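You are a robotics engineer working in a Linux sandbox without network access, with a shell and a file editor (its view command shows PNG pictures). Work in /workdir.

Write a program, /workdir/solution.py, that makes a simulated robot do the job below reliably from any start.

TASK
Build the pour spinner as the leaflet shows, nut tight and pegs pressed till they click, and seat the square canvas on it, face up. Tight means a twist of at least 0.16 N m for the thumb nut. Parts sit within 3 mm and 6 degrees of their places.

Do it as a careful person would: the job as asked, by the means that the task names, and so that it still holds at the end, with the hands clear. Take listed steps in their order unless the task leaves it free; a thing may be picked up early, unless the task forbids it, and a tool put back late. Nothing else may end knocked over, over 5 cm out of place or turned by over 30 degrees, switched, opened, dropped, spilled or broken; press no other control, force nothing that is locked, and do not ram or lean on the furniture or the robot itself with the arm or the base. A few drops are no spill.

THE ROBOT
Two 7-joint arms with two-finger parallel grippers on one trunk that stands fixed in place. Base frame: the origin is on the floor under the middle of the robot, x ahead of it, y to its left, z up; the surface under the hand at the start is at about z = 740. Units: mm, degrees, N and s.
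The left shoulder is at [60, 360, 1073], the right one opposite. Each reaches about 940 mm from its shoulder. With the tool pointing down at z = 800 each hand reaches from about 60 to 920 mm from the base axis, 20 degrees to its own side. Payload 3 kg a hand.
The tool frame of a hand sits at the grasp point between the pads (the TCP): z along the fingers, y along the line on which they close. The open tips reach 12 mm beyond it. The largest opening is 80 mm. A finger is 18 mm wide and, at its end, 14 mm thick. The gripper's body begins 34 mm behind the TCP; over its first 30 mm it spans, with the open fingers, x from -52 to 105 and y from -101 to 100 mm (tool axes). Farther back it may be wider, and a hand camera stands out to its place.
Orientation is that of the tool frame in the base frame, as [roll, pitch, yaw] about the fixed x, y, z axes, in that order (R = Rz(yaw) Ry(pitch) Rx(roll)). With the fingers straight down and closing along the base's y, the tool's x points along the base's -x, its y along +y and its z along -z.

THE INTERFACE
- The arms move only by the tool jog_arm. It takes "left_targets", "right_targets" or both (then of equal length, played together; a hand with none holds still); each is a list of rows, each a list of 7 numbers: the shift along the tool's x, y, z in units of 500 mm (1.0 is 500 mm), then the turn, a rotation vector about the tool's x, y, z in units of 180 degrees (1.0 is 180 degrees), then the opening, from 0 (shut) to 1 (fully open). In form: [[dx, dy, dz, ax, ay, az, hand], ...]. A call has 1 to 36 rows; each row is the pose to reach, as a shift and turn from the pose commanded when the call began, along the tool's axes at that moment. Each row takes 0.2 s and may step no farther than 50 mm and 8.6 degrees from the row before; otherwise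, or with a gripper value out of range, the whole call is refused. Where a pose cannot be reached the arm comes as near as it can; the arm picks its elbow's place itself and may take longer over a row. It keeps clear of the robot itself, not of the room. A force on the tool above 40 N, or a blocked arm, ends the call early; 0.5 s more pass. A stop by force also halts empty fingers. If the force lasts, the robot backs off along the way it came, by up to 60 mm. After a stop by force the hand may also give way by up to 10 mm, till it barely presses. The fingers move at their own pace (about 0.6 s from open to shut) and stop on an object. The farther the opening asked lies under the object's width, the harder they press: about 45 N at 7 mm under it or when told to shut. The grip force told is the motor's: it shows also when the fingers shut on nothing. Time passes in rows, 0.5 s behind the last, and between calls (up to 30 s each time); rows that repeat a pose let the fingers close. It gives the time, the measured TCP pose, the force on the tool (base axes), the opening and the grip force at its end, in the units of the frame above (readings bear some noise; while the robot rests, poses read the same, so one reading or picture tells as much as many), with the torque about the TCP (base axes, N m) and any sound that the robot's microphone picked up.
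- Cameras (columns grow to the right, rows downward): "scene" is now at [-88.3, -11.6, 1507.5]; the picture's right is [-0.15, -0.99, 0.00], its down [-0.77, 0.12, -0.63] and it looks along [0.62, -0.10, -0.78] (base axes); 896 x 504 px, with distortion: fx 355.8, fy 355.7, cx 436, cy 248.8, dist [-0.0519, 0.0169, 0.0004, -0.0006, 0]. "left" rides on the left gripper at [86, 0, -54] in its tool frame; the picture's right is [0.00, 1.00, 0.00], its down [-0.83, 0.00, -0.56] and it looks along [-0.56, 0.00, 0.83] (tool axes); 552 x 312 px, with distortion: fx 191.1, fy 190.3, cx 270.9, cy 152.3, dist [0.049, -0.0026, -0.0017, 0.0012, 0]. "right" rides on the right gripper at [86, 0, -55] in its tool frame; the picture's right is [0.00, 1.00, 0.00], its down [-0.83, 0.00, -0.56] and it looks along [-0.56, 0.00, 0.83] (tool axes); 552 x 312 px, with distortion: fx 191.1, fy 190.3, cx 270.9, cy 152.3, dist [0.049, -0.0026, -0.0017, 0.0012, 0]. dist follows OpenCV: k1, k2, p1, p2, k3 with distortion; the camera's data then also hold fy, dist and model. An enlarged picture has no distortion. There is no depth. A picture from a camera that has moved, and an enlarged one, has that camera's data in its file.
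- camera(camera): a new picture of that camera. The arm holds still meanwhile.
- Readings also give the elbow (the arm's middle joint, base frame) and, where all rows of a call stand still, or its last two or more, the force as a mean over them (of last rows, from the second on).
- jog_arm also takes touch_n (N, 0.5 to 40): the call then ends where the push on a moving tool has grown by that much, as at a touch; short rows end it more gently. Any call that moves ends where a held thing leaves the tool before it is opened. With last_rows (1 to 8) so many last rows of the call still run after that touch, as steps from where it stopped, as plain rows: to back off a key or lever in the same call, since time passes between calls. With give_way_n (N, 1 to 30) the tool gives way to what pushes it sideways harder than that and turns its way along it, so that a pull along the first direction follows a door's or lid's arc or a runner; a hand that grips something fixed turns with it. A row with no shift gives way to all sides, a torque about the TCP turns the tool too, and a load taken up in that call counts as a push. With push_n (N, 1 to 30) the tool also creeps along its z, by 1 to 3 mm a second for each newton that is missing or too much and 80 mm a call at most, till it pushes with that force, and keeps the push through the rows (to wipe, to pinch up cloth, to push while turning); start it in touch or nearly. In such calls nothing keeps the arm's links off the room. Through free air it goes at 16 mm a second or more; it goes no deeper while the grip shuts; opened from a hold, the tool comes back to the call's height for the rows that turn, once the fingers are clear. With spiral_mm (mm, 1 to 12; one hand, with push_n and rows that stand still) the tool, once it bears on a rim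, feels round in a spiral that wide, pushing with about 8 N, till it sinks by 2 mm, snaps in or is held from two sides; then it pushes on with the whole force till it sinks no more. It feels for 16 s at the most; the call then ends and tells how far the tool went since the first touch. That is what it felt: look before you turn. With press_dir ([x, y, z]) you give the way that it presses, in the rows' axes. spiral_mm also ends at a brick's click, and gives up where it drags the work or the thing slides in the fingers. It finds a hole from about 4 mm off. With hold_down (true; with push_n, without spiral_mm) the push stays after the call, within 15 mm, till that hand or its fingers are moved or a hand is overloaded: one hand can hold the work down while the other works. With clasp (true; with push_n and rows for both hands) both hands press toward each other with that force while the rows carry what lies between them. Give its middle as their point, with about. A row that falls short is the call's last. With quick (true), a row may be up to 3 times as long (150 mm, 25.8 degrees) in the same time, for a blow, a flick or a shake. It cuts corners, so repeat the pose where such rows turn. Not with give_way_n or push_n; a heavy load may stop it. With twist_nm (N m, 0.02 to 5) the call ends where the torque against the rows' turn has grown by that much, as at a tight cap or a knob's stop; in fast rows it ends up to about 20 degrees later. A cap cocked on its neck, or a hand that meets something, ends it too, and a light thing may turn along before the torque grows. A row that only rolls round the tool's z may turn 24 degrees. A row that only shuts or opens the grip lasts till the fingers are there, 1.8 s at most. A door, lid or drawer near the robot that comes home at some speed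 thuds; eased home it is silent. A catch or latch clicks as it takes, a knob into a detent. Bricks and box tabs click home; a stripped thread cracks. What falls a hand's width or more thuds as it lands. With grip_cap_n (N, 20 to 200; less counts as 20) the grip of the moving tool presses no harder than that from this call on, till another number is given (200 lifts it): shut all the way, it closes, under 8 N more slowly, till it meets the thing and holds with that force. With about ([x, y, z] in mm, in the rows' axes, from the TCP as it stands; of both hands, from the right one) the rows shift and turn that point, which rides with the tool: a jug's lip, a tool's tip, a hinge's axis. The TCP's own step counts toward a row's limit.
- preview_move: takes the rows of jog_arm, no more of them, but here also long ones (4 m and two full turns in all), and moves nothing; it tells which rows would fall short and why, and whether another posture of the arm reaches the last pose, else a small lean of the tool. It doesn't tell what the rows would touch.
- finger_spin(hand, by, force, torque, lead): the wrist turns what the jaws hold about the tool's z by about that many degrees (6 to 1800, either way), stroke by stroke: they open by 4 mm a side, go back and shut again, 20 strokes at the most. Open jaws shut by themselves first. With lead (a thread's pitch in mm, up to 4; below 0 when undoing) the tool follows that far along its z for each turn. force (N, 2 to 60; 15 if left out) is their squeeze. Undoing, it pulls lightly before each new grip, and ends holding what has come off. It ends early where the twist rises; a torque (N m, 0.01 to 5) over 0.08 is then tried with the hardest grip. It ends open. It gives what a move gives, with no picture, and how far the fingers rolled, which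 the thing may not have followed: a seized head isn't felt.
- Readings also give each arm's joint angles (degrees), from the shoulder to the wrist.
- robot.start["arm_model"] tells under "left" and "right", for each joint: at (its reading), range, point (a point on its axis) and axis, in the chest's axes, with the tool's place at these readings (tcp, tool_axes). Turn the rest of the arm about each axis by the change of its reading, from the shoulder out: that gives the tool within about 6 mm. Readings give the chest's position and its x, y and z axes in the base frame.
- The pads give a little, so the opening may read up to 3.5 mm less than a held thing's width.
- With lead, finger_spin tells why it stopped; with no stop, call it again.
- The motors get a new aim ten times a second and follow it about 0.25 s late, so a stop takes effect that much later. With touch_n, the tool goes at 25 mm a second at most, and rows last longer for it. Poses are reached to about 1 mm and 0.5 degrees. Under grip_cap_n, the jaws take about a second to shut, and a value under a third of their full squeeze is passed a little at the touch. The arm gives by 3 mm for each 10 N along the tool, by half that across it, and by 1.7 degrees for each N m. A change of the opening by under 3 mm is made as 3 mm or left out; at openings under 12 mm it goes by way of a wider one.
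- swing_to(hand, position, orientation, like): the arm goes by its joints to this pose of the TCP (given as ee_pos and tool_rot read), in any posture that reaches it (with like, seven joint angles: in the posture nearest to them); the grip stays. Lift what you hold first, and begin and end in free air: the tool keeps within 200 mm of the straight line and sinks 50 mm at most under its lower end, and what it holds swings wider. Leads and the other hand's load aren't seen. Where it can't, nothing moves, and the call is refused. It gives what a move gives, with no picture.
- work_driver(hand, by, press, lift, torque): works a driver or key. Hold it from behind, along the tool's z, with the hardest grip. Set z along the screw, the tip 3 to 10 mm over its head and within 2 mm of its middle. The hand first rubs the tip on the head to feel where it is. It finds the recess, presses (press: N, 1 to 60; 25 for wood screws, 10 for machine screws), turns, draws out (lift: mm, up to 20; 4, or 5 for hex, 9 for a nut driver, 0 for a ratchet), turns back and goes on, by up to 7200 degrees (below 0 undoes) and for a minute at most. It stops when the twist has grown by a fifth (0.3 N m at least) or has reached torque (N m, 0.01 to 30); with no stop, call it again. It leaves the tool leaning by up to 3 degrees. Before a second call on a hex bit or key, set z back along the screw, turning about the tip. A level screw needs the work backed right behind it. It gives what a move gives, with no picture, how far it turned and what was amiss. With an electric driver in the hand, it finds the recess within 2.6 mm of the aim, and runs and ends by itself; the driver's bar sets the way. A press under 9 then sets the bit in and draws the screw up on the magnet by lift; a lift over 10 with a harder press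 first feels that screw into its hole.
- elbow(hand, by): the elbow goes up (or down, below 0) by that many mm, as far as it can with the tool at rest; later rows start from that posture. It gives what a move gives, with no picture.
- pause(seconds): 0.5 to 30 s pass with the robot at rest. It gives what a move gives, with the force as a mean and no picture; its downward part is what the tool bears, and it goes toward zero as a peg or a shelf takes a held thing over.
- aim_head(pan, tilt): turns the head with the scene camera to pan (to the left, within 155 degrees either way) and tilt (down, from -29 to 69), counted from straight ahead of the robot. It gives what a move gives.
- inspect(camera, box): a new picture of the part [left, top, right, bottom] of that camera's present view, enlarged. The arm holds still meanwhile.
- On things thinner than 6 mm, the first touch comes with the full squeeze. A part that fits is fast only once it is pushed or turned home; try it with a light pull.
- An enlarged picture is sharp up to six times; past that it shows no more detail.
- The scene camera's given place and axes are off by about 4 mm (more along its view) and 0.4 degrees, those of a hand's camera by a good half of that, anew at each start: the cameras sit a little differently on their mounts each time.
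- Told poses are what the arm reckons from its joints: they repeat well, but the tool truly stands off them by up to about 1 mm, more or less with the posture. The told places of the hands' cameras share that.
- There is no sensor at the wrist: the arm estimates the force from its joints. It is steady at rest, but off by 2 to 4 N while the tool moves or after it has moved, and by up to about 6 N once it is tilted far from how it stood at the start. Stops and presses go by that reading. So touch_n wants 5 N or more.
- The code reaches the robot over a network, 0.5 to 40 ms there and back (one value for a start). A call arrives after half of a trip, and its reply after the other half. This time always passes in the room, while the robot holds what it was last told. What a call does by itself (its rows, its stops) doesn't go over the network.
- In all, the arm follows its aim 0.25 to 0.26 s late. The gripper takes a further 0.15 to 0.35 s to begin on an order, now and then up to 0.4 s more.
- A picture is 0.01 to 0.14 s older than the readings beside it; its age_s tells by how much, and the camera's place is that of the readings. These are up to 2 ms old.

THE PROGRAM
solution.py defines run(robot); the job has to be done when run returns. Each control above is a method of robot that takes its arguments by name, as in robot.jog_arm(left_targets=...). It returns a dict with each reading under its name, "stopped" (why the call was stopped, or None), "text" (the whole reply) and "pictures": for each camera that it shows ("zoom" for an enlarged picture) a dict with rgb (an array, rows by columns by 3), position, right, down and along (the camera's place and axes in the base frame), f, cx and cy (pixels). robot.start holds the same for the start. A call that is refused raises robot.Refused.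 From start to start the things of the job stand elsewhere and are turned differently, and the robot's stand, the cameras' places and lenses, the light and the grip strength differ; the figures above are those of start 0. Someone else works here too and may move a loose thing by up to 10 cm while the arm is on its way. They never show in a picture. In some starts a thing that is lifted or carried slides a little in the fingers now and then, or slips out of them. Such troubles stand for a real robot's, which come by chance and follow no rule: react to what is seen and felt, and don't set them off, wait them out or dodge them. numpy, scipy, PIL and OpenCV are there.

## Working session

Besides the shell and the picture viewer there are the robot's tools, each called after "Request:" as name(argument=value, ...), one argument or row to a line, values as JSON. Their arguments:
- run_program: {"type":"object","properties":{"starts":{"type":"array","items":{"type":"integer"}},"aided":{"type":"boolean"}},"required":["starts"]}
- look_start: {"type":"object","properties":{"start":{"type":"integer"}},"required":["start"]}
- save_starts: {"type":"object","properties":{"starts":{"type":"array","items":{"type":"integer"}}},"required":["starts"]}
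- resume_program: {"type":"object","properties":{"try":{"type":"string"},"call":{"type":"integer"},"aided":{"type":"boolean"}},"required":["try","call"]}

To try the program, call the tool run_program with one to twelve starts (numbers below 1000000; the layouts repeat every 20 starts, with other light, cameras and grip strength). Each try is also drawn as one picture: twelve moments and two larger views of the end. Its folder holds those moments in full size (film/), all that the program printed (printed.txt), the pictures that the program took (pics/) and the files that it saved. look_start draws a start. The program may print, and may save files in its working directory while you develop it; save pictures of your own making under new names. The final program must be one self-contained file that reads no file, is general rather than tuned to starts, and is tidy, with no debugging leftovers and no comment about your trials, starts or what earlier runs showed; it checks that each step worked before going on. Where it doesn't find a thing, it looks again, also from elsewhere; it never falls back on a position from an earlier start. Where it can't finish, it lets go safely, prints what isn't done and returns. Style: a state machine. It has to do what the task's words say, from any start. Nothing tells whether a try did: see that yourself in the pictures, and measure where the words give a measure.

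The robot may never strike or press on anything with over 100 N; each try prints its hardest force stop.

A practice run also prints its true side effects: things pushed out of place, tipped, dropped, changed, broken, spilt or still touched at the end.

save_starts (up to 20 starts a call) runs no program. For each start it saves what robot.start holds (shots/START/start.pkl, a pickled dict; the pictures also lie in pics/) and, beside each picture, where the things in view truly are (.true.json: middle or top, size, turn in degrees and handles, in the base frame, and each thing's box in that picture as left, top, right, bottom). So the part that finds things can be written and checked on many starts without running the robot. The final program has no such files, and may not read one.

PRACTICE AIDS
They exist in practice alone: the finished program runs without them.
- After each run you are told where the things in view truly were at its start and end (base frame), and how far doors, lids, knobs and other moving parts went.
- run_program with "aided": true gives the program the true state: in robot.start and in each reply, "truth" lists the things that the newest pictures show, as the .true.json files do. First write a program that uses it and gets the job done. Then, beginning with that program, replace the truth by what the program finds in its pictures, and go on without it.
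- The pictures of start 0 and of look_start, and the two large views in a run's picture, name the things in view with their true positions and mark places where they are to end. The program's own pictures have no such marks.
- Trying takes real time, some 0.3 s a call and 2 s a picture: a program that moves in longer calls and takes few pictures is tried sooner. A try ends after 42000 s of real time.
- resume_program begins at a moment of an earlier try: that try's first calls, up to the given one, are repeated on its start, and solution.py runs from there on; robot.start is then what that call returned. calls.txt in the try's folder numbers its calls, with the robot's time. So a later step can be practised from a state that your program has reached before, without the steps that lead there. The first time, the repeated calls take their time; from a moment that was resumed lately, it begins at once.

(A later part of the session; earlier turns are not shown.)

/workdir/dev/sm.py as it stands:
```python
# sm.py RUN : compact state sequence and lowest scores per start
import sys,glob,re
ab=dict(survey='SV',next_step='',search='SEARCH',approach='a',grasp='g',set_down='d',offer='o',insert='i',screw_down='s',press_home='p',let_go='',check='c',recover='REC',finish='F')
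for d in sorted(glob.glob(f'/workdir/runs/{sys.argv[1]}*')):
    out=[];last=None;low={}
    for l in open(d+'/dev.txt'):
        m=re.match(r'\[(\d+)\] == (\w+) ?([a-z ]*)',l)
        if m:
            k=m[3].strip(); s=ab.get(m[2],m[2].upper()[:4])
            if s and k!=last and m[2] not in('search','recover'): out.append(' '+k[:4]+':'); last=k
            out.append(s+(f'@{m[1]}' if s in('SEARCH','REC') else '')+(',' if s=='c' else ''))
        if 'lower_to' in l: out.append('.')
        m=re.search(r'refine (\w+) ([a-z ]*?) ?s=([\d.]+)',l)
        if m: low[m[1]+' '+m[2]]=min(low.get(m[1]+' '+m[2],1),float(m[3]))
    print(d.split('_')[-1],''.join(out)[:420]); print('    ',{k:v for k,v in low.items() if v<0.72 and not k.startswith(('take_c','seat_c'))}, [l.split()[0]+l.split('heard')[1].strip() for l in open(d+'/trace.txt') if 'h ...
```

Request:
run_program(
  starts=[20,21,22,23,24,25,26,27,28,29,40,41],
  aided=true,
)

```text
start 20: the program ran to its end; ended at 819 s after 385 calls; force stops 0; side effects: none; picture: runs/019_start20/film.png
truly, at the start (base frame, mm): thrust ring middle [392.0, 100.0, 746.0], turned 77.0 degrees; slotted hub middle [373.0, -226.0, 754.0], turned 141.0 degrees; blue spinner arm middle [567.0, 65.0, 753.0], turned -1.0 degrees; orange spinner arm middle [630.0, 115.0, 753.0], turned 3.0 degrees; square canvas middle [630.0, -332.0, 783.0], turned -93.0 degrees; thumb nut middle [488.0, -221.0, 747.0], turned -94.0 degrees; canvas peg middle [662.0, 168.0, 752.0], turned 112.0 degrees; canvas peg middle [356.0, -45.0, 752.0], turned 66.0 degrees; canvas peg middle [722.0, -133.0, 752.0], turned -120.0 degrees; canvas peg middle [461.0, -343.0, 752.0], turned 35.0 degrees; long whisk middle [635.0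, 233.0, 841.0], turned -90.0 degrees; canvas rest middle [630.0, -332.0, 757.0], turned -93.0 degrees; red-tipped battery middle [635.0, 285.0, 771.0], turned -90.0 degrees; whisk holder middle [635.0, 280.0, 814.0], turned -90.0 degrees; red-tipped battery middle [635.0, 330.0, 771.0], turned -90.0 degrees; battery cap middle [510.0, 235.0, 752.0], turned -90.0 degrees
truly, at the end (base frame, mm): thrust ring middle [582.0, -66.0, 770.0], turned 109.0 degrees; slotted hub middle [581.0, -66.0, 790.0], turned 137.0 degrees; blue spinner arm middle [581.0, -67.0, 805.0], turned 137.0 degrees; orange spinner arm middle [581.0, -67.0, 805.0], turned -133.0 degrees; square canvas middle [630.0, -332.0, 783.0], turned -93.0 degrees; thumb nut middle [581.0, -66.0, 817.0], turned 43.0 degrees; canvas peg middle [641.0, -3.0, 823.0], turned 80.0 degrees; canvas peg middle [437.0, 28.0, 754.0], turned -161.0 degrees; canvas peg middle [339.0, -4.0, 752.0], turned 170.0 degrees; canvas peg middle [461.0, -343.0, 752.0], turned 35.0 degrees; mixer arm middle [485.0, 634.0, 750.0], turned -90.0 degrees; green mixing beaker middle [510.0, 320.0, 779.0], turned -90.0 degrees; mixer stand base middle [595.0, 474.0, 764.0], turned -90.0 degrees; long whisk middle [635.0, 233.0, 841.0], turned -90.0 degrees; red-tipped battery middle [635.0, 330.0, 771.0], turned -90.0 degrees; canvas rest middle [630.0, -332.0, 757.0], turned -93.0 degrees
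[226] offer peg: the part slipped out of the fingers
[287] offer peg: the spinner does not show clearly
[302] offer peg: the spinner does not show clearly
[317] offer peg: the spinner does not show clearly
[332] offer peg: the spinner does not show clearly
[347] offer peg: the spinner does not show clearly
Not fitted: peg, peg, peg, canvas. Last trouble: the spinner does not show clearly.
steps done 6 cpu 88

start 21: the program ran to its end; ended at 814 s after 402 calls; force stops 0; side effects: none; picture: runs/019_start21/film.png
truly, at the start (base frame, mm): thrust ring middle [426.0, -182.0, 746.0], turned -27.0 degrees; slotted hub middle [499.0, -421.0, 754.0], turned -130.0 degrees; blue spinner arm middle [608.0, 3.0, 753.0], turned 3.0 degrees; orange spinner arm middle [568.0, 78.0, 753.0], turned 4.0 degrees; square canvas middle [647.0, -412.0, 783.0], turned -89.0 degrees; thumb nut middle [393.0, -326.0, 747.0], turned 157.0 degrees; canvas peg middle [444.0, -33.0, 752.0], turned 119.0 degrees; canvas peg middle [350.0, 16.0, 752.0], turned 69.0 degrees; canvas peg middle [617.0, -282.0, 752.0], turned 164.0 degrees; canvas peg middle [495.0, -263.0, 752.0], turned -26.0 degrees; long whisk middle [635.0, 183.0, 841.0], turned -90.0 degrees; spinner base middle [610.0, -140.0, 780.0], turned -90.0 degrees; whisk holder middle [635.0, 230.0, 814.0], turned -90.0 degrees; battery cap middle [510.0, 185.0, 752.0], turned -90.0 degrees; red-tipped battery middle [635.0, 235.0, 771.0], turned -90.0 degrees; spinner leaflet middle [868.0, -161.0, 873.0], turned -86.0 degrees
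truly, at the end (base frame, mm): thrust ring middle [610.0, -140.0, 770.0], turned 19.0 degrees; slotted hub middle [610.0, -139.0, 790.0], turned -45.0 degrees; blue spinner arm middle [610.0, -140.0, 805.0], turned -45.0 degrees; orange spinner arm middle [610.0, -139.0, 805.0], turned -135.0 degrees; square canvas middle [611.0, -139.0, 837.0], turned -90.0 degrees; thumb nut middle [610.0, -140.0, 817.0], turned 137.0 degrees; canvas peg middle [673.0, -77.0, 823.0], turned 54.0 degrees; canvas peg middle [672.0, -202.0, 823.0], turned -156.0 degrees; canvas peg middle [549.0, -78.0, 823.0], turned -90.0 degrees; mixer arm middle [485.0, 584.0, 750.0], turned -90.0 degrees; mixer stand base middle [595.0, 425.0, 764.0], turned -90.0 degrees; green mixing beaker middle [510.0, 270.0, 779.0], turned -90.0 degrees; canvas rest middle [647.0, -412.0, 757.0], turned -89.0 degrees; red-tipped battery middle [635.0, 280.0, 771.0], turned -90.0 degrees
steps done 10 cpu 46

start 22: the program ran to its end; ended at 525 s after 277 calls; force stops 0; side effects: none; picture: runs/019_start22/film.png
truly, at the start (base frame, mm): thrust ring middle [456.0, 34.0, 746.0], turned 75.0 degrees; slotted hub middle [367.0, -168.0, 754.0], turned -87.0 degrees; blue spinner arm middle [606.0, 94.0, 753.0], turned 3.0 degrees; orange spinner arm middle [719.0, 148.0, 753.0], turned 0.0 degrees; square canvas middle [592.0, -260.0, 783.0], turned -87.0 degrees; thumb nut middle [587.0, 217.0, 747.0], turned 114.0 degrees; canvas peg middle [437.0, 129.0, 752.0], turned 66.0 degrees; canvas peg middle [495.0, 174.0, 752.0], turned 74.0 degrees; canvas peg middle [401.0, 26.0, 752.0], turned -34.0 degrees; canvas peg middle [501.0, -120.0, 752.0], turned 132.0 degrees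; long whisk middle [635.0, 283.0, 841.0], turned -90.0 degrees; red-tipped battery middle [635.0, 335.0, 771.0], turned -90.0 degrees; whisk holder middle [635.0, 330.0, 814.0], turned -90.0 degrees; red-tipped battery middle [635.0, 380.0, 771.0], turned -90.0 degrees; canvas rest middle [592.0, -260.0, 757.0], turned -87.0 degrees; green mixing beaker middle [510.0, 370.0, 779.0], turned -90.0 degrees
truly, at the end (base frame, mm): thrust ring middle [611.0, -40.0, 770.0], turned 119.0 degrees; slotted hub middle [610.0, -40.0, 790.0], turned -135.0 degrees; blue spinner arm middle [610.0, -39.0, 805.0], turned 135.0 degrees; orange spinner arm middle [719.0, 148.0, 753.0], turned 0.0 degrees; square canvas middle [592.0, -260.0, 783.0], turned -87.0 degrees; thumb nut middle [587.0, 217.0, 747.0], turned 114.0 degrees; canvas peg middle [437.0, 129.0, 752.0], turned 66.0 degrees; canvas peg middle [495.0, 174.0, 752.0], turned 74.0 degrees; canvas peg middle [401.0, 26.0, 752.0], turned -34.0 degrees; canvas peg middle [558.0, -167.0, 752.0], turned 39.0 degrees; green mixing beaker middle [510.0, 370.0, 779.0], turned -90.0 degrees; mixer stand base middle [595.0, 524.0, 764.0], turned -90.0 degrees; mixer arm middle [485.0, 684.0, 750.0], turned -90.0 degrees; long whisk middle [635.0, 283.0, 841.0], turned -90.0 degrees; battery cap middle [510.0, 285.0, 752.0], turned -90.0 degrees; red-tipped battery middle [635.0, 380.0, 771.0], turned -90.0 degrees
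[74] grasp peg: the part slipped out of the fingers
Not fitted: orange arm, nut, peg, peg, peg, peg, canvas. Last trouble: the part slipped out of the fingers.
steps done 3 cpu 31

start 23: the program ran to its end; ended at 919 s after 465 calls; force stops 0; side effects: none; picture: runs/019_start23/film.png
truly, at the start (base frame, mm): thrust ring middle [725.0, -84.0, 746.0], turned -39.0 degrees; slotted hub middle [412.0, -371.0, 754.0], turned 147.0 degrees; blue spinner arm middle [597.0, -10.0, 753.0], turned 11.0 degrees; orange spinner arm middle [701.0, 78.0, 753.0], turned -165.0 degrees; square canvas middle [606.0, -396.0, 783.0], turned -69.0 degrees; thumb nut middle [448.0, -39.0, 747.0], turned -128.0 degrees; canvas peg middle [527.0, 83.0, 752.0], turned 8.0 degrees; canvas peg middle [432.0, 81.0, 752.0], turned -125.0 degrees; canvas peg middle [484.0, -135.0, 752.0], turned 180.0 degrees; canvas peg middle [498.0, -201.0, 752.0], turned -71.0 degrees; long whisk middle [635.0, 183.0, 841.0], turned -90.0 degrees; red-tipped battery middle [635.0, 235.0, 771.0], turned -90.0 degrees; green mixing beaker middle [510.0, 270.0, 779.0], turned -90.0 degrees; battery cap middle [510.0, 185.0, 752.0], turned -90.0 degrees; canvas rest middle [606.0, -396.0, 757.0], turned -69.0 degrees; whisk holder middle [635.0, 230.0, 814.0], turned -90.0 degrees
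truly, at the end (base frame, mm): thrust ring middle [610.0, -140.0, 770.0], turned 7.0 degrees; slotted hub middle [610.0, -139.0, 790.0], turned -135.0 degrees; blue spinner arm middle [610.0, -139.0, 805.0], turned -46.0 degrees; orange spinner arm middle [610.0, -139.0, 805.0], turned -136.0 degrees; square canvas middle [610.0, -139.0, 837.0], turned -91.0 degrees; thumb nut middle [610.0, -140.0, 817.0], turned -23.0 degrees; canvas peg middle [547.0, -200.0, 823.0], turned 10.0 degrees; canvas peg middle [673.0, -78.0, 823.0], turned -132.0 degrees; canvas peg middle [672.0, -203.0, 823.0], turned -21.0 degrees; canvas peg middle [549.0, -77.0, 823.0], turned 110.0 degrees; mixer arm middle [485.0, 584.0, 750.0], turned -90.0 degrees; mixer stand base middle [595.0, 424.0, 764.0], turned -90.0 degrees; green mixing beaker middle [510.0, 270.0, 779.0], turned -90.0 degrees; canvas rest middle [606.0, -396.0, 757.0], turned -69.0 degrees; red-tipped battery middle [635.0, 280.0, 771.0], turned -90.0 degrees
[55] grasp hub: the part slipped out of the fingers
[287] grasp peg: the part slipped out of the fingers
[321] grasp peg: the part slipped out of the fingers
steps done 10 cpu 45

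start 24: the program ran to its end; ended at 986 s after 535 calls; force stops 0; side effects: none; picture: runs/019_start24/film.png
truly, at the start (base frame, mm): thrust ring middle [442.0, 115.0, 746.0], turned 33.0 degrees; slotted hub middle [359.0, -206.0, 754.0], turned -105.0 degrees; blue spinner arm middle [632.0, 27.0, 753.0], turned -5.0 degrees; orange spinner arm middle [622.0, 101.0, 753.0], turned -2.0 degrees; square canvas middle [686.0, -299.0, 783.0], turned -95.0 degrees; thumb nut middle [716.0, 155.0, 747.0], turned 29.0 degrees; canvas peg middle [539.0, -130.0, 752.0], turned -29.0 degrees; canvas peg middle [413.0, -64.0, 752.0], turned -69.0 degrees; canvas peg middle [555.0, -220.0, 752.0], turned 72.0 degrees; canvas peg middle [521.0, -50.0, 752.0], turned -16.0 degrees; long whisk middle [685.0, 233.0, 841.0], turned -90.0 degrees; battery cap middle [560.0, 235.0, 752.0], turned -90.0 degrees; green mixing beaker middle [560.0, 320.0, 779.0], turned -90.0 degrees; canvas rest middle [686.0, -299.0, 757.0], turned -95.0 degrees; whisk holder middle [685.0, 280.0, 814.0], turned -90.0 degrees; red-tipped battery middle [685.0, 285.0, 771.0], turned -90.0 degrees
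truly, at the end (base frame, mm): thrust ring middle [660.0, -90.0, 770.0], turned 68.0 degrees; slotted hub middle [660.0, -89.0, 790.0], turned -135.0 degrees; blue spinner arm middle [660.0, -90.0, 805.0], turned 135.0 degrees; orange spinner arm middle [660.0, -89.0, 805.0], turned 45.0 degrees; square canvas middle [660.0, -90.0, 837.0], turned -90.0 degrees; thumb nut middle [660.0, -90.0, 817.0], turned 117.0 degrees; canvas peg middle [722.0, -27.0, 823.0], turned -92.0 degrees; canvas peg middle [598.0, -27.0, 823.0], turned -43.0 degrees; canvas peg middle [598.0, -151.0, 823.0], turned 54.0 degrees; canvas peg middle [722.0, -152.0, 823.0], turned -25.0 degrees; mixer arm middle [535.0, 634.0, 750.0], turned -90.0 degrees; green mixing beaker middle [560.0, 320.0, 779.0], turned -90.0 degrees; mixer stand base middle [645.0, 474.0, 764.0], turned -90.0 degrees
steps done 10 cpu 81

start 25: the program ran to its end; ended at 822 s after 438 calls; force stops 0; side effects: none; picture: runs/019_start25/film.png
truly, at the start (base frame, mm): thrust ring middle [513.0, 107.0, 746.0], turned -169.0 degrees; slotted hub middle [436.0, -265.0, 754.0], turned -165.0 degrees; blue spinner arm middle [686.0, 3.0, 753.0], turned -3.0 degrees; orange spinner arm middle [740.0, 90.0, 753.0], turned 2.0 degrees; square canvas middle [712.0, -378.0, 783.0], turned -120.0 degrees; thumb nut middle [594.0, 78.0, 747.0], turned 9.0 degrees; canvas peg middle [498.0, -124.0, 752.0], turned 50.0 degrees; canvas peg middle [522.0, -208.0, 752.0], turned 88.0 degrees; canvas peg middle [490.0, -54.0, 752.0], turned 15.0 degrees; canvas peg middle [551.0, -81.0, 752.0], turned -4.0 degrees; long whisk middle [735.0, 183.0, 841.0], turned -90.0 degrees; battery cap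 middle [610.0, 185.0, 752.0], turned -90.0 degrees; green mixing beaker middle [610.0, 270.0, 779.0], turned -90.0 degrees; red-tipped battery middle [735.0, 235.0, 771.0], turned -90.0 degrees; whisk holder middle [735.0, 230.0, 814.0], turned -90.0 degrees; red-tipped battery middle [735.0, 280.0, 771.0], turned -90.0 degrees
truly, at the end (base frame, mm): thrust ring middle [710.0, -140.0, 770.0], turned -124.0 degrees; slotted hub middle [709.0, -140.0, 790.0], turned 135.0 degrees; blue spinner arm middle [709.0, -140.0, 805.0], turned 135.0 degrees; orange spinner arm middle [709.0, -140.0, 805.0], turned -135.0 degrees; square canvas middle [710.0, -141.0, 837.0], turned -90.0 degrees; thumb nut middle [710.0, -140.0, 817.0], turned -121.0 degrees; canvas peg middle [647.0, -202.0, 823.0], turned 43.0 degrees; canvas peg middle [647.0, -78.0, 823.0], turned -62.0 degrees; canvas peg middle [771.0, -78.0, 823.0], turned -11.0 degrees; canvas peg middle [771.0, -202.0, 823.0], turned -35.0 degrees; mixer arm middle [585.0, 584.0, 750.0], turned -90.0 degrees; green mixing beaker middle [610.0, 270.0, 779.0], turned -90.0 degrees
[117] offer nut: the part slipped out of the fingers
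[133] set_down nut: the part slipped out of the fingers
[200] offer peg: the part slipped out of the fingers
[264] offer peg: the part slipped out of the fingers
steps done 10 cpu 43

start 26: the program ran to its end; ended at 810 s after 419 calls; force stops 0; side effects: none; picture: runs/019_start26/film.png
truly, at the start (base frame, mm): thrust ring middle [491.0, 193.0, 746.0], turned 173.0 degrees; slotted hub middle [478.0, -109.0, 754.0], turned 28.0 degrees; blue spinner arm middle [621.0, 106.0, 753.0], turned 6.0 degrees; orange spinner arm middle [344.0, -21.0, 753.0], turned 64.0 degrees; square canvas middle [590.0, -284.0, 783.0], turned -89.0 degrees; thumb nut middle [737.0, -23.0, 747.0], turned 27.0 degrees; canvas peg middle [448.0, 104.0, 752.0], turned 17.0 degrees; canvas peg middle [605.0, 180.0, 752.0], turned -99.0 degrees; canvas peg middle [602.0, 57.0, 752.0], turned 180.0 degrees; canvas peg middle [453.0, -312.0, 752.0], turned 132.0 degrees; long whisk middle [635.0, 283.0, 841.0], turned -90.0 degrees; green mixing beaker middle [510.0, 370.0, 779.0], turned -90.0 degrees; battery cap middle [510.0, 285.0, 752.0], turned -90.0 degrees; canvas rest middle [590.0, -284.0, 757.0], turned -89.0 degrees; red-tipped battery middle [635.0, 335.0, 771.0], turned -90.0 degrees; whisk holder middle [635.0, 330.0, 814.0], turned -90.0 degrees
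truly, at the end (base frame, mm): thrust ring middle [610.0, -39.0, 770.0], turned -163.0 degrees; slotted hub middle [610.0, -40.0, 790.0], turned -46.0 degrees; blue spinner arm middle [611.0, -40.0, 805.0], turned -46.0 degrees; orange spinner arm middle [610.0, -40.0, 805.0], turned 44.0 degrees; square canvas middle [611.0, -40.0, 837.0], turned -91.0 degrees; thumb nut middle [610.0, -40.0, 817.0], turned 148.0 degrees; canvas peg middle [673.0, 21.0, 822.0], turned 44.0 degrees; canvas peg middle [548.0, -102.0, 823.0], turned 44.0 degrees; canvas peg middle [550.0, 23.0, 823.0], turned 124.0 degrees; canvas peg middle [672.0, -103.0, 823.0], turned -147.0 degrees; green mixing beaker middle [510.0, 370.0, 779.0], turned -90.0 degrees; mixer stand base middle [595.0, 524.0, 764.0], turned -90.0 degrees; mixer arm middle [485.0, 684.0, 750.0], turned -90.0 degrees; long whisk middle [635.0, 283.0, 841.0], turned -90.0 degrees; battery cap middle [510.0, 285.0, 752.0], turned -90.0 degrees; red-tipped battery middle [635.0, 380.0, 771.0], turned -90.0 degrees
[350] set_down peg: the part slipped out of the fingers
steps done 10 cpu 35

start 27: the program ran to its end; ended at 835 s after 418 calls; force stops 1, the hardest at 40 N; side effects: none; picture: runs/019_start27/film.png
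truly, at the start (base frame, mm): thrust ring middle [393.0, -126.0, 746.0], turned 87.0 degrees; slotted hub middle [426.0, 4.0, 754.0], turned 142.0 degrees; blue spinner arm middle [628.0, 9.0, 753.0], turned -4.0 degrees; orange spinner arm middle [684.0, 97.0, 753.0], turned 6.0 degrees; square canvas middle [625.0, -398.0, 783.0], turned -74.0 degrees; thumb nut middle [667.0, -254.0, 747.0], turned 140.0 degrees; canvas peg middle [452.0, -199.0, 752.0], turned 43.0 degrees; canvas peg middle [336.0, 41.0, 752.0], turned 83.0 degrees; canvas peg middle [530.0, -288.0, 752.0], turned 151.0 degrees; canvas peg middle [386.0, -210.0, 752.0], turned -160.0 degrees; battery cap middle [510.0, 185.0, 752.0], turned -90.0 degrees; green mixing beaker middle [510.0, 270.0, 779.0], turned -90.0 degrees; whisk holder middle [635.0, 230.0, 814.0], turned -90.0 degrees; red-tipped battery middle [635.0, 235.0, 771.0], turned -90.0 degrees; spinner base middle [610.0, -140.0, 780.0], turned -90.0 degrees; canvas rest middle [625.0, -398.0, 757.0], turned -74.0 degrees
truly, at the end (base frame, mm): thrust ring middle [609.0, -139.0, 770.0], turned 133.0 degrees; slotted hub middle [609.0, -138.0, 790.0], turned 135.0 degrees; blue spinner arm middle [609.0, -139.0, 805.0], turned -45.0 degrees; orange spinner arm middle [609.0, -139.0, 805.0], turned 44.0 degrees; square canvas middle [609.0, -139.0, 837.0], turned -90.0 degrees; canvas peg middle [671.0, -201.0, 823.0], turned -149.0 degrees; canvas peg middle [546.0, -200.0, 823.0], turned 43.0 degrees; canvas peg middle [548.0, -77.0, 823.0], turned -146.0 degrees; canvas peg middle [672.0, -78.0, 823.0], turned 45.0 degrees; mixer arm middle [485.0, 584.0, 750.0], turned -90.0 degrees; mixer stand base middle [595.0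, 425.0, 764.0], turned -90.0 degrees; green mixing beaker middle [510.0, 270.0, 779.0], turned -90.0 degrees; canvas rest middle [624.0, -399.0, 757.0], turned -74.0 degrees; red-tipped battery middle [635.0, 280.0, 771.0], turned -90.0 degrees
steps done 10 cpu 39

start 28: the program ran to its end; ended at 1126 s after 613 calls; force stops 0; side effects: none; picture: runs/019_start28/film.png
truly, at the start (base frame, mm): thrust ring middle [728.0, -16.0, 746.0], turned 30.0 degrees; slotted hub middle [368.0, -46.0, 754.0], turned -113.0 degrees; blue spinner arm middle [617.0, 84.0, 753.0], turned -4.0 degrees; orange spinner arm middle [421.0, 117.0, 753.0], turned 110.0 degrees; square canvas middle [602.0, -269.0, 783.0], turned -112.0 degrees; thumb nut middle [586.0, 219.0, 747.0], turned -123.0 degrees; canvas peg middle [435.0, -103.0, 752.0], turned -89.0 degrees; canvas peg middle [665.0, 139.0, 752.0], turned -74.0 degrees; canvas peg middle [708.0, -108.0, 752.0], turned -90.0 degrees; canvas peg middle [487.0, -81.0, 752.0], turned -35.0 degrees; long whisk middle [635.0, 283.0, 841.0], turned -90.0 degrees; canvas rest middle [602.0, -269.0, 757.0], turned -112.0 degrees; battery cap middle [510.0, 285.0, 752.0], turned -90.0 degrees; green mixing beaker middle [510.0, 370.0, 779.0], turned -90.0 degrees; whisk holder middle [635.0, 330.0, 814.0], turned -90.0 degrees; red-tipped battery middle [635.0, 335.0, 771.0], turned -90.0 degrees
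truly, at the end (base frame, mm): thrust ring middle [609.0, -41.0, 770.0], turned 91.0 degrees; slotted hub middle [608.0, -40.0, 790.0], turned -136.0 degrees; blue spinner arm middle [609.0, -41.0, 805.0], turned 135.0 degrees; orange spinner arm middle [609.0, -41.0, 805.0], turned 45.0 degrees; square canvas middle [610.0, -40.0, 836.0], turned -90.0 degrees; thumb nut middle [609.0, -40.0, 817.0], turned 30.0 degrees; canvas peg middle [671.0, 21.0, 822.0], turned -168.0 degrees; canvas peg middle [671.0, -103.0, 823.0], turned 103.0 degrees; canvas peg middle [546.0, -102.0, 823.0], turned 61.0 degrees; canvas peg middle [548.0, 22.0, 823.0], turned 50.0 degrees; green mixing beaker middle [510.0, 370.0, 779.0], turned -90.0 degrees; mixer stand base middle [595.0, 525.0, 764.0], turned -90.0 degrees; mixer arm middle [485.0, 684.0, 750.0], turned -90.0 degrees; long whisk middle [635.0, 283.0, 841.0], turned -90.0 degrees; battery cap middle [510.0, 285.0, 752.0], turned -90.0 degrees; red-tipped battery middle [635.0, 380.0, 771.0], turned -90.0 degrees
[168] set_down nut: the part slipped out of the fingers
[422] offer peg: the part slipped out of the fingers
steps done 10 cpu 100

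start 29: the program ran to its end; ended at 692 s after 351 calls; force stops 0; side effects: none; picture: runs/019_start29/film.png
truly, at the start (base frame, mm): thrust ring middle [485.0, -205.0, 746.0], turned -84.0 degrees; slotted hub middle [486.0, 1.0, 754.0], turned -72.0 degrees; blue spinner arm middle [570.0, 98.0, 753.0], turned 3.0 degrees; orange spinner arm middle [629.0, 197.0, 753.0], turned -1.0 degrees; square canvas middle [624.0, -311.0, 783.0], turned -70.0 degrees; thumb nut middle [406.0, 107.0, 747.0], turned -178.0 degrees; canvas peg middle [364.0, 52.0, 752.0], turned -39.0 degrees; canvas peg middle [382.0, 162.0, 752.0], turned 150.0 degrees; canvas peg middle [549.0, -160.0, 752.0], turned -76.0 degrees; canvas peg middle [488.0, -93.0, 752.0], turned -72.0 degrees; long whisk middle [635.0, 283.0, 841.0], turned -90.0 degrees; canvas rest middle [624.0, -311.0, 757.0], turned -70.0 degrees; spinner base middle [610.0, -40.0, 780.0], turned -90.0 degrees; battery cap middle [510.0, 285.0, 752.0], turned -90.0 degrees; whisk holder middle [635.0, 330.0, 814.0], turned -90.0 degrees; red-tipped battery middle [635.0, 335.0, 771.0], turned -90.0 degrees
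truly, at the end (base frame, mm): thrust ring middle [610.0, -40.0, 770.0], turned -25.0 degrees; slotted hub middle [610.0, -40.0, 790.0], turned -45.0 degrees; blue spinner arm middle [610.0, -40.0, 805.0], turned 135.0 degrees; orange spinner arm middle [610.0, -40.0, 805.0], turned -135.0 degrees; square canvas middle [610.0, -39.0, 837.0], turned -90.0 degrees; thumb nut middle [610.0, -40.0, 817.0], turned -118.0 degrees; canvas peg middle [548.0, 22.0, 823.0], turned -43.0 degrees; canvas peg middle [548.0, -102.0, 823.0], turned 57.0 degrees; canvas peg middle [672.0, 22.0, 823.0], turned -173.0 degrees; canvas peg middle [672.0, -102.0, 823.0], turned 97.0 degrees; green mixing beaker middle [510.0, 370.0, 779.0], turned -90.0 degrees; mixer stand base middle [595.0, 524.0, 764.0], turned -90.0 degrees; mixer arm middle [485.0, 684.0, 750.0], turned -90.0 degrees; long whisk middle [635.0, 283.0, 841.0], turned -90.0 degrees; battery cap middle [510.0, 285.0, 752.0], turned -90.0 degrees; red-tipped battery middle [635.0, 380.0, 771.0], turned -90.0 degrees
steps done 10 cpu 30

start 40: the program ran to its end; ended at 902 s after 411 calls; force stops 0; side effects: none; picture: runs/019_start40/film.png
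truly, at the start (base frame, mm): thrust ring middle [392.0, 100.0, 746.0], turned 77.0 degrees; slotted hub middle [373.0, -226.0, 754.0], turned 141.0 degrees; blue spinner arm middle [567.0, 65.0, 753.0], turned -1.0 degrees; orange spinner arm middle [630.0, 115.0, 753.0], turned 3.0 degrees; square canvas middle [630.0, -332.0, 783.0], turned -93.0 degrees; thumb nut middle [488.0, -221.0, 747.0], turned -94.0 degrees; canvas peg middle [662.0, 168.0, 752.0], turned 112.0 degrees; canvas peg middle [356.0, -45.0, 752.0], turned 66.0 degrees; canvas peg middle [722.0, -133.0, 752.0], turned -120.0 degrees; canvas peg middle [461.0, -343.0, 752.0], turned 35.0 degrees; long whisk middle [635.0, 233.0, 841.0], turned -90.0 degrees; canvas rest middle [630.0, -332.0, 757.0], turned -93.0 degrees; red-tipped battery middle [635.0, 285.0, 771.0], turned -90.0 degrees; whisk holder middle [635.0, 280.0, 814.0], turned -90.0 degrees; red-tipped battery middle [635.0, 330.0, 771.0], turned -90.0 degrees; green mixing beaker middle [510.0, 320.0, 779.0], turned -90.0 degrees
truly, at the end (base frame, mm): thrust ring middle [610.0, -90.0, 770.0], turned 109.0 degrees; slotted hub middle [609.0, -90.0, 790.0], turned 134.0 degrees; blue spinner arm middle [610.0, -91.0, 805.0], turned 135.0 degrees; orange spinner arm middle [609.0, -90.0, 805.0], turned -135.0 degrees; square canvas middle [609.0, -90.0, 837.0], turned -90.0 degrees; thumb nut middle [610.0, -91.0, 817.0], turned 34.0 degrees; canvas peg middle [672.0, -29.0, 823.0], turned 78.0 degrees; canvas peg middle [672.0, -153.0, 823.0], turned -150.0 degrees; canvas peg middle [547.0, -29.0, 823.0], turned -140.0 degrees; canvas peg middle [547.0, -152.0, 823.0], turned 29.0 degrees; mixer arm middle [485.0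, 634.0, 750.0], turned -90.0 degrees; green mixing beaker middle [510.0, 320.0, 779.0], turned -90.0 degrees; mixer stand base middle [595.0, 474.0, 764.0], turned -90.0 degrees; long whisk middle [635.0, 233.0, 841.0], turned -90.0 degrees; red-tipped battery middle [635.0, 330.0, 771.0], turned -90.0 degrees; battery cap middle [510.0, 235.0, 752.0], turned -90.0 degrees
steps done 10 cpu 41

start 41: the program ran to its end; ended at 744 s after 366 calls; force stops 0; side effects: none; picture: runs/019_start41/film.png
truly, at the start (base frame, mm): thrust ring middle [426.0, -182.0, 746.0], turned -27.0 degrees; slotted hub middle [499.0, -421.0, 754.0], turned -130.0 degrees; blue spinner arm middle [608.0, 3.0, 753.0], turned 3.0 degrees; orange spinner arm middle [568.0, 78.0, 753.0], turned 4.0 degrees; square canvas middle [647.0, -412.0, 783.0], turned -89.0 degrees; thumb nut middle [393.0, -326.0, 747.0], turned 157.0 degrees; canvas peg middle [444.0, -33.0, 752.0], turned 119.0 degrees; canvas peg middle [350.0, 16.0, 752.0], turned 69.0 degrees; canvas peg middle [617.0, -282.0, 752.0], turned 164.0 degrees; canvas peg middle [495.0, -263.0, 752.0], turned -26.0 degrees; long whisk middle [635.0, 183.0, 841.0], turned -90.0 degrees; canvas rest middle [647.0, -412.0, 757.0], turned -89.0 degrees; spinner base middle [610.0, -140.0, 780.0], turned -90.0 degrees; battery cap middle [510.0, 185.0, 752.0], turned -90.0 degrees; whisk holder middle [635.0, 230.0, 814.0], turned -90.0 degrees; green mixing beaker middle [510.0, 270.0, 779.0], turned -90.0 degrees
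truly, at the end (base frame, mm): thrust ring middle [610.0, -140.0, 770.0], turned 19.0 degrees; slotted hub middle [610.0, -140.0, 790.0], turned -45.0 degrees; blue spinner arm middle [611.0, -140.0, 805.0], turned -45.0 degrees; orange spinner arm middle [610.0, -140.0, 805.0], turned -135.0 degrees; square canvas middle [611.0, -140.0, 837.0], turned -90.0 degrees; thumb nut middle [610.0, -140.0, 817.0], turned -113.0 degrees; canvas peg middle [672.0, -78.0, 823.0], turned 56.0 degrees; canvas peg middle [548.0, -203.0, 823.0], turned 118.0 degrees; canvas peg middle [673.0, -202.0, 823.0], turned 121.0 degrees; mixer arm middle [485.0, 584.0, 750.0], turned -90.0 degrees; mixer stand base middle [595.0, 425.0, 764.0], turned -90.0 degrees; green mixing beaker middle [510.0, 270.0, 779.0], turned -90.0 degrees; canvas rest middle [647.0, -412.0, 757.0], turned -89.0 degrees
steps done 10 cpu 30
```

```bash
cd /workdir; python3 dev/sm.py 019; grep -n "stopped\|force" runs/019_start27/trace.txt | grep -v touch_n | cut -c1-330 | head
```

```text
start20  :SV ring:aSEARCH@33agoi.c, hub:agoi.c, peg:agd blue:agoi.c, oran:agoi....c, nut:agoi.sc, peg:agdagoi.pc,agdagoREC@226SEARCH@229agdagoi.poREC@287dagoREC@302dagoREC@317dagoREC@332dagoREC@347dagoREC@362dagoREC@377dF
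     {'locate ring': 0.0, 'fit_from ring': 0.7, 'fit_from hub': 0.35, 'measure_cross ': 0.16} []
start21  :SV ring:agoi.c, hub:agoi.c, peg:agdagd blue:agoi.c, oran:agoi..c, nut:agoi..sc, peg:agdagoi.pc,aaSEARCH@219agdagoi.pc,agdagoi.pc,agdagodagoi.pc, canv:TAKESEATCHECF
     {'locate peg': 0.06, 'measure_cross ': 0.14, 'fit_from peg': 0.41} []
start22  :SV ring:agoi.c, hub:agoi.c, peg:aagREC@74SEARCH@77a blue:agoi.....c, oran:aSEARCH@119aSEARCH@127aSEARCH@135aSEARCH@143aSEARCH@151aSEARCH@159aSEARCH@167aSEARCH@175aSEARCH@183aSEARCH@191aSEARCH@199aSEARCH@207aSEARCH@215aSEARCH@223aSEARCH@231aSEARCH@239aSEARCH@247aSEARCH@255aSEARCH@263aSEARCH@271F
     {'calibrate ': 0.65, 'survey canvas': 0.66, 'locate orange arm': 0.29} []
start23  :SV ring:agoi.c, hub:agREC@55SEARCH@58agoi.c, peg:agd blue:agoi.c, oran:agdagoi..c, nut:agodagoi.sc, peg:agdagoi.pc,aagdagoi.pc,aagREC@287SEARCH@290agdagREC@321SEARCH@324agdagoi.pc,agdaagdagoi.pc, canv:TAKESEATCHECF
     {'locate peg': 0.65, 'measure_cross ': 0.69, 'fit_from nut': 0.68, 'fit_from peg': 0.47} []
start24  :SV ring:agoi.c, hub:agoi.c, peg:aagdagd blue:agoi.c, oran:agoi.c, nut:agdagoi..sc, peg:agoi.poi.poi.poi.poi.pc,agdagoi.pc,agdagoi.poi.poi.poi.poi.pc,agdaagdagoi.poi.pc, canv:TAKESEATCHECF
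     {'fit_from hub': 0.66, 'locate peg': 0.23, 'measure_cross ': 0.3, 'measure_pin orange arm': 0.27, 'measure_pin blue arm': 0.42} []
start25  :SV ring:agoi.c, hub:agoi.c, blue:agoi.c, oran:agoi.c, nut:agoREC@117SEARCH@120agdREC@133SEARCH@136agoi.sc, peg:aaSEARCH@176agdagoREC@200SEARCH@203agoi.pc,aagdagoREC@264SEARCH@267agoi.pc,agdagoi.pc,agdaagdagoi.pc, canv:TAKESEATCHECF
     {'survey canvas': 0.68, 'locate nut': 0.61, 'locate peg': 0.0} ['200: thud | stopped in row 13 (right hand): the held thing left the tool; the commanded pose is now the measured one']
start26  :SV ring:agoi.c, hub:agoi.c, nut:agd peg:agd blue:agoi.c, oran:agoi.....c, nut:agoi.sc, peg:agdagoi.pc,agdagoi.pc,agdagdagoi.poi.pc,agdagdREC@350SEARCH@353agoi.pc, canv:TAKESEATCHECF
     {'measure_cross ': 0.71} []
start27  :SV ring:agoi.c, hub:agoi.c, nut:agd peg:agd blue:agoi.c, oran:agdagoi.c, nut:agoi.sc, peg:agdagoi.poi.pc,agdagodagoi.pc,agdagoi.pc,aagdagoi.pc, canv:TAKESEATCHECF
     {'locate nut': 0.53, 'measure_cross ': 0.61, 'fit_from peg': 0.41, 'measure_pin orange arm': 0.41} []
start28  :SV ring:agoi.c, hub:agoi.c, peg:aagdagdagd blue:agoi.c, oran:agoi....c, nut:agdREC@168SEARCH@171agoi.sc, peg:agoi.pc,agoi.pc,agdaSEARCH@277agdagoi.poi.poi.poi.podagoi.podagoREC@422SEARCH@425agoi.poi.pc,agdagdagoi.poi.poi.poi.pc, canv:TAKESEATCHECF
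     {'survey canvas': 0.58, 'survey leaflet': 0.67, 'locate peg': 0.13, 'measure_cross ': 0.34, 'fit_from blue arm': 0.65, 'fit_from peg': 0.58, 'measure_pin blue arm': 0.18} []
start29  :SV ring:agoi.c, hub:agoi.c, peg:agdagd blue:agoi.c, oran:agoi.c, nut:agoi.sc, peg:agoi.pc,agdagoi.pc,agdagoi.pc,agdagoi.pc, canv:TAKESEATCHECF
     {} []
start40  :SV ring:agoi.c, hub:agoi.....oi.c, peg:agd blue:agoi.c, oran:agoi..c, nut:agoi.sc, peg:agdagoi.pc,aagdagoi.poi.pc,agdagoi.pc,agdagoi.pc, canv:TAKESEATCHECF
     {'fit_from hub': 0.18, 'measure_cross ': 0.59, 'fit_from peg': 0.63} []
start41  :SV ring:agoi.c, hub:agoi.c, peg:agd blue:agoi.c, oran:agoi.c, nut:agoi.sc, peg:agdagoi.pc,agdagoi.pc,agdagoi.pc,agdagoi.pc, canv:TAKESEATCHECF
     {'calibrate ': 0.33} []
157:157 304.2 finger_spin r {'hand': 'right', 'by': 1800, 'force': 15, 'torque': 0.27, 'lead': 1.25} [609.3, -139.3, 825.5] [-179.7, -0.4, 64.8] [-0.1, -1.2, -0.3] 45.4 0.0 [50.7, 33.2, -28.8, 116.8, 27.1, 36.5, 118.8] stops so far: 1, the hardest at 40 N | fingers rolled: 1150.0 | strokes: 7
159:159 368.8 finger_spin r {'hand': 'right', 'by': 1800, 'force': 15, 'torque': 0.27, 'lead': 1.25} [608.5, -138.6, 822.6] [179.3, -0.1, 59.3] [1.2, 1.0, -2.9] 44.4 0.1 [60.8, 37.4, -38.8, 116.3, 36.6, 38.5, 118.9] stops so far: 1, the hardest at 40 N | fingers rolled: 880.0 | strokes: 6
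161:161 408.1 finger_spin r {'hand': 'right', 'by': 1800, 'force': 15, 'torque': 0.27, 'lead': 1.25} [608.8, -139.4, 823.5] [-179.8, 0.4, -144.0] [-1.3, 0.3, -1.5] 45.2 0.0 [70.4, 43.8, -49.7, 115.0, 48.8, 44.3, -45.1] stops so far: 1, the hardest at 40 N | fingers rolled: 175.0 | strokes: 4 | stopped: the twist at the wrist ros
163:163 426.7 finger_spin r {'hand': 'right', 'by': 1800, 'force': 15, 'torque': 0.27, 'lead': 1.25} [608.8, -139.7, 823.2] [179.9, 0.1, -87.6] [-0.4, 0.7, -0.1] 44.8 0.0 [59.6, 36.9, -37.9, 116.1, 36.0, 39.1, -94.2] stops so far: 1, the hardest at 40 N | fingers rolled: 39.0 | strokes: 2 | stopped: the twist at the wrist rose t
```

View /workdir/runs/019_start20/film.png

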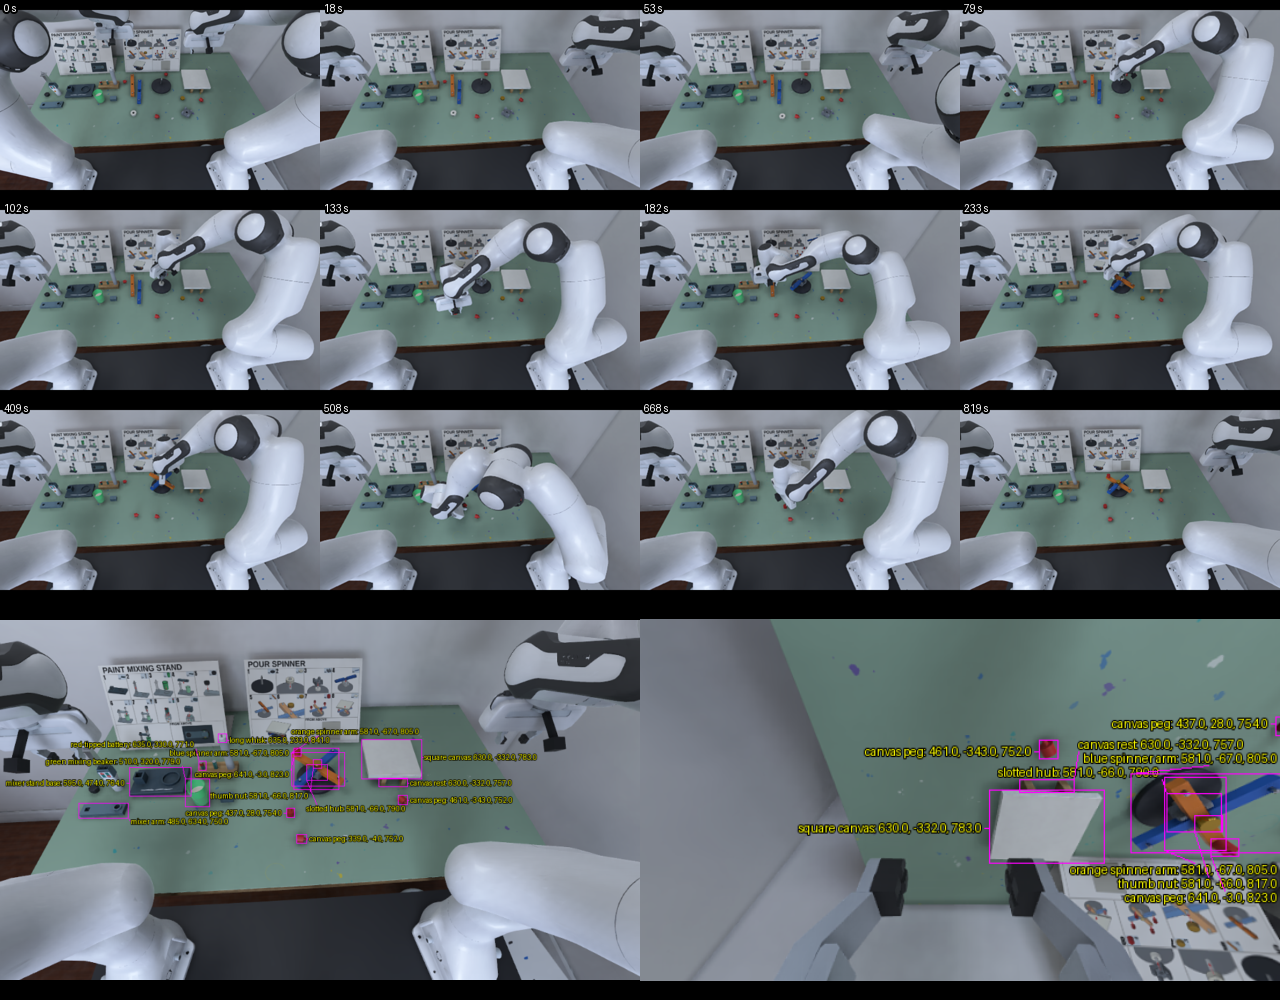

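```bash
cd /workdir && awk -F'[][]' '$2>=240 && $2<=288' runs/019_start20/dev.txt | cut -c1-170; cat dev/tr.sh; bash dev/tr.sh 019_start20 244 287 | cut -c1-200
```

```text
[242] == set_down peg 
[247] == next_step peg 
[247]    choose None
[247]    choose right cost 13.2 [ 460. -342.  755.] yaw 36 lean 12 release [359.  93. 755.]
[247]    choose right cost 1.3 [436.  30. 754.] yaw 5 lean 0 direct
[247] == approach peg [435.85  30.37 739.78] rv[  -0.    -0.  -100.1]
[247]    choose right cost 1.3 [436.  30. 754.] yaw 5 lean 0 direct
[253]    refine locate peg s=0.90 at [435.5  33.7 739.8] d=[-0.36  3.34  0.01] r=[ 0.  0. -0.]
[253]    choose right cost 0.0 [435.  34. 754.] yaw 5 lean 0 direct
[253] == grasp peg [435.49  33.71 739.79] rv[  -0.     0.  -100.1]
[257] == offer peg 
[261]    refine measure_cross  s=0.66 at [609.9 -90.5 740.1] d=[-0.01 -0.66  0.29] r=[-0.2 -0.1  0.1]
[264]    refine fit_from peg s=0.92 at [546.3 -26.6 839.7] d=[-1.19  1.26 -0.  ] r=[-0. -0. -0.]
[264]    measure_grip True [-0.92  0.   14.11] rv[ 142.8 -109.6   -0. ]
[264]    refine measure_pin blue arm s=0.94 at [609.8 -90.4 791.8] d=[-0.11 -0.56 -0.  ] r=[-0. -0.  0.]
[264] == insert peg 
[269]    home_in miss [-0.3   0.31 -0.41]
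[270]    lower_to 69.1 off [-0.37  0.24]
[270] == press_home peg 
[284] == offer peg 
[287]    refine measure_cross  s=0.17 at [609.9 -89.5 740.4] d=[-0.06  0.41  0.64] r=[ 0.4  0.1 -0.3]
[287] TROUBLE the spinner does not show clearly
[287] == recover peg 
[287] == set_down peg 
#!/bin/bash
# tr.sh RUN FROM TO [j]  : trace lines (with j: keep joints)
f=$(ls -d /workdir/runs/$1* | head -1)/trace.txt
if [ -z "$4" ]; then J='s/\[[^][]*, [^][]*, [^][]*, [^][]*, [^][]*, [^][]*, [^][]*\]//'; else J=''; fi
awk -v a=$2 -v b=$3 '$1>=a && $1<=b' $f | sed -e "s/'[a-z]*_targets'/n/" -e "$J" -e "s/, 'press_dir': \[[^]]*\]//" -e "s/[a-z]* joints allow a turn about the tool's z of: \[[^]]*\]//" -e 's/the force on the tool changed by as much as was asked.*/TOUCH/' -e "s/'//g" -e 's/, /,/g' -e 's/jog_arm/jog/' -e 's/  */ /g' | cut -c1-${W:-330}
244 553.8 pause r {seconds: 0.5} [391.0,-504.0,1073.0] [179.8,-0.1,180.0] [0.8,-1.0,-1.5] 10.9 0.0 
245 555.7 jog l {n: 7,touch_n: 6} [436.0,32.4,756.9] [-179.9,32.2,80.0] [-0.8,-0.2,1.5] 23.0 24.1 
246 557.7 jog l {n: 3} [436.0,32.4,757.1] [-179.9,31.9,80.0] [-0.2,0.5,1.5] 44.8 0.0 
247 558.8 jog l {n: 3} [436.5,32.6,812.1] [-179.9,31.8,80.0] [-2.0,-0.3,0.3] 44.8 0.0 
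248 564.5 jog l {n: 19} [388.7,503.4,1073.2] [-179.9,0.0,-180.0] [0.2,-1.8,1.5] 44.8 0.2 
249 565.5 pause r {seconds: 0.5} [390.8,-504.3,1073.0] [179.8,-0.1,180.0] [1.2,0.0,-0.7] 10.9 0.1 
250 570.8 swing_to l {hand: left,position: [389.588799519712,503.6332759680672,1073.0],like: ,orientation: [-179.94,0.0,-180.0]} [389.6,503.8,1073.2] [-179.8,0.0,-180.0] [-2.1,-1.6,0.7] 44.8 0.0 [-7.7
251 575.7 jog r {n: 19} [434.6,30.1,806.8] [-179.8,-0.1,-175.0] [0.6,0.4,-1.6] 35.0 0.0 
252 576.7 pause r {seconds: 0.5} [434.8,29.6,806.8] [-179.8,-0.1,-175.0] [0.6,0.4,-1.7] 35.0 0.0 
253 None inspect r {camera: right,box: [190,116,356,210]} 
254 578.3 jog r {n: 3} [436.7,33.8,785.9] [-179.8,-0.1,-175.0] [0.6,-0.7,1.4] 35.0 0.1 
255 580.2 jog r {n: 7,touch_n: 8} [436.3,33.8,753.8] [-179.7,-0.1,-175.0] [1.5,-0.4,0.8] 35.0 0.1 
256 581.4 jog r {n: 1} [436.3,33.7,753.9] [179.7,0.0,-175.0] [0.3,-0.6,0.2] 23.5 23.5 
257 582.5 jog r {n: 3} [435.8,33.3,808.4] [-179.8,0.0,-175.0] [1.4,0.5,-0.7] 23.5 24.6 
258 586.6 jog r {n: 17} [534.8,-20.6,851.5] [-179.9,-0.2,-59.2] [0.7,0.4,0.9] 23.5 23.9 
259 587.9 jog r {n: 3} [546.8,-27.2,853.8] [-180.0,-0.2,-44.7] [0.6,0.2,0.4] 23.5 23.6 
260 589.0 pause r {seconds: 0.5} [546.9,-27.2,853.9] [-180.0,-0.2,-44.7] [0.5,0.1,0.5] 23.5 23.8 
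261 None inspect r {camera: right,box: [13,0,538,296]} 
262 590.4 jog r {n: 3} [546.9,-27.3,853.8] [-180.0,-0.2,-44.2] [-0.4,0.9,-0.6] 23.5 24.4 
263 591.5 pause r {seconds: 0.5} [546.9,-27.2,853.8] [-180.0,-0.2,-44.2] [-0.4,0.9,-0.4] 23.5 24.3 
264 None inspect r {camera: right,box: [134,141,412,298]} 
265 592.5 jog r {n: 2} [546.3,-29.0,839.5] [-180.0,-0.2,-44.2] [1.5,0.2,1.0] 23.5 23.7 
266 594.9 jog r {n: 9} [546.6,-29.5,833.6] [-180.0,-0.2,-44.2] [1.2,0.4,0.6] 23.5 23.9 
267 597.2 jog r {n: 9} [546.9,-28.6,833.1] [-180.0,-0.2,-44.2] [1.3,-0.6,1.6] 23.5 24.0 
268 599.6 jog r {n: 9} [547.9,-28.9,833.5] [-180.0,-0.2,-44.2] [-0.3,-0.6,0.7] 23.5 23.9 
269 601.9 jog r {n: 9} [546.8,-29.1,833.5] [-180.0,-0.2,-44.2] [0.9,0.4,-0.5] 23.5 23.1 
270 604.0 jog r {n: 6,touch_n: 6} [546.8,-29.0,823.0] [-180.0,-0.2,-44.2] [0.6,0.4,2.6] 23.5 24.0 | stopped in row 6 (right hand): TOUCH
271 605.0 jog r {n: 2} [546.8,-28.3,821.6] [-179.8,-1.9,-44.6] [1.6,-0.3,4.9] 23.5 24.2 
272 606.1 jog r {n: 3} [546.8,-28.6,820.1] [-179.7,-1.8,-44.6] [-0.4,0.8,6.7] 23.5 24.3 
273 607.3 jog r {n: 3} [547.1,-28.2,818.7] [-179.7,-1.9,-44.6] [-1.5,0.3,10.3] 23.5 24.4 
274 608.5 jog r {n: 3} [547.4,-27.9,817.9] [-179.6,-2.0,-44.7] [0.3,-0.5,13.1] 23.5 24.6 
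275 609.6 jog r {n: 3} [547.8,-27.4,817.0] [-179.4,-2.0,-44.6] [-0.7,-0.3,17.2] 23.5 24.1 
276 610.8 jog r {n: 3} [548.1,-27.0,816.4] [-179.4,-2.0,-44.7] [-0.6,-0.9,18.8] 23.5 24.0 
277 611.9 jog r {n: 3} [548.2,-26.7,815.0] [-179.3,-2.1,-44.7] [-0.5,-0.3,21.2] 23.5 23.9 
278 613.0 jog r {n: 3} [548.4,-26.5,814.6] [-179.2,-2.3,-44.7] [-1.2,-0.9,27.4] 23.5 23.6 
279 614.2 jog r {n: 3} [548.2,-26.6,811.3] [-179.6,-2.3,-44.6] [-1.6,0.5,26.5] 23.5 23.7 
280 615.4 jog r {n: 3} [548.4,-26.4,811.0] [-179.5,-2.3,-44.7] [-1.0,-0.2,30.4] 23.5 24.4 
281 616.5 jog r {n: 3} [548.7,-26.0,810.5] [-179.5,-2.4,-44.8] [-1.9,-0.8,35.2] 23.5 23.8 
282 619.0 jog r {n: 10} [547.2,-29.3,822.3] [-179.7,0.0,-44.3] [0.6,-1.0,-0.3] 23.5 24.2 
283 620.6 jog r {n: 5} [548.3,-32.3,834.0] [180.0,0.2,-44.5] [5.5,-4.8,-13.1] 23.5 24.2 
284 621.6 pause r {seconds: 0.5} [548.3,-32.2,834.2] [180.0,0.1,-44.5] [5.3,-4.7,-12.9] 23.5 24.0 
285 622.8 jog r {n: 3} [546.5,-28.4,854.0] [180.0,0.3,-44.5] [3.1,-3.5,-14.8] 23.5 23.7 
286 623.9 pause r {seconds: 0.5} [546.6,-28.3,854.0] [180.0,0.3,-44.5] [3.3,-3.6,-15.1] 23.5 23.8 
287 None inspect r {camera: right,box: [13,0,538,296]} 
```

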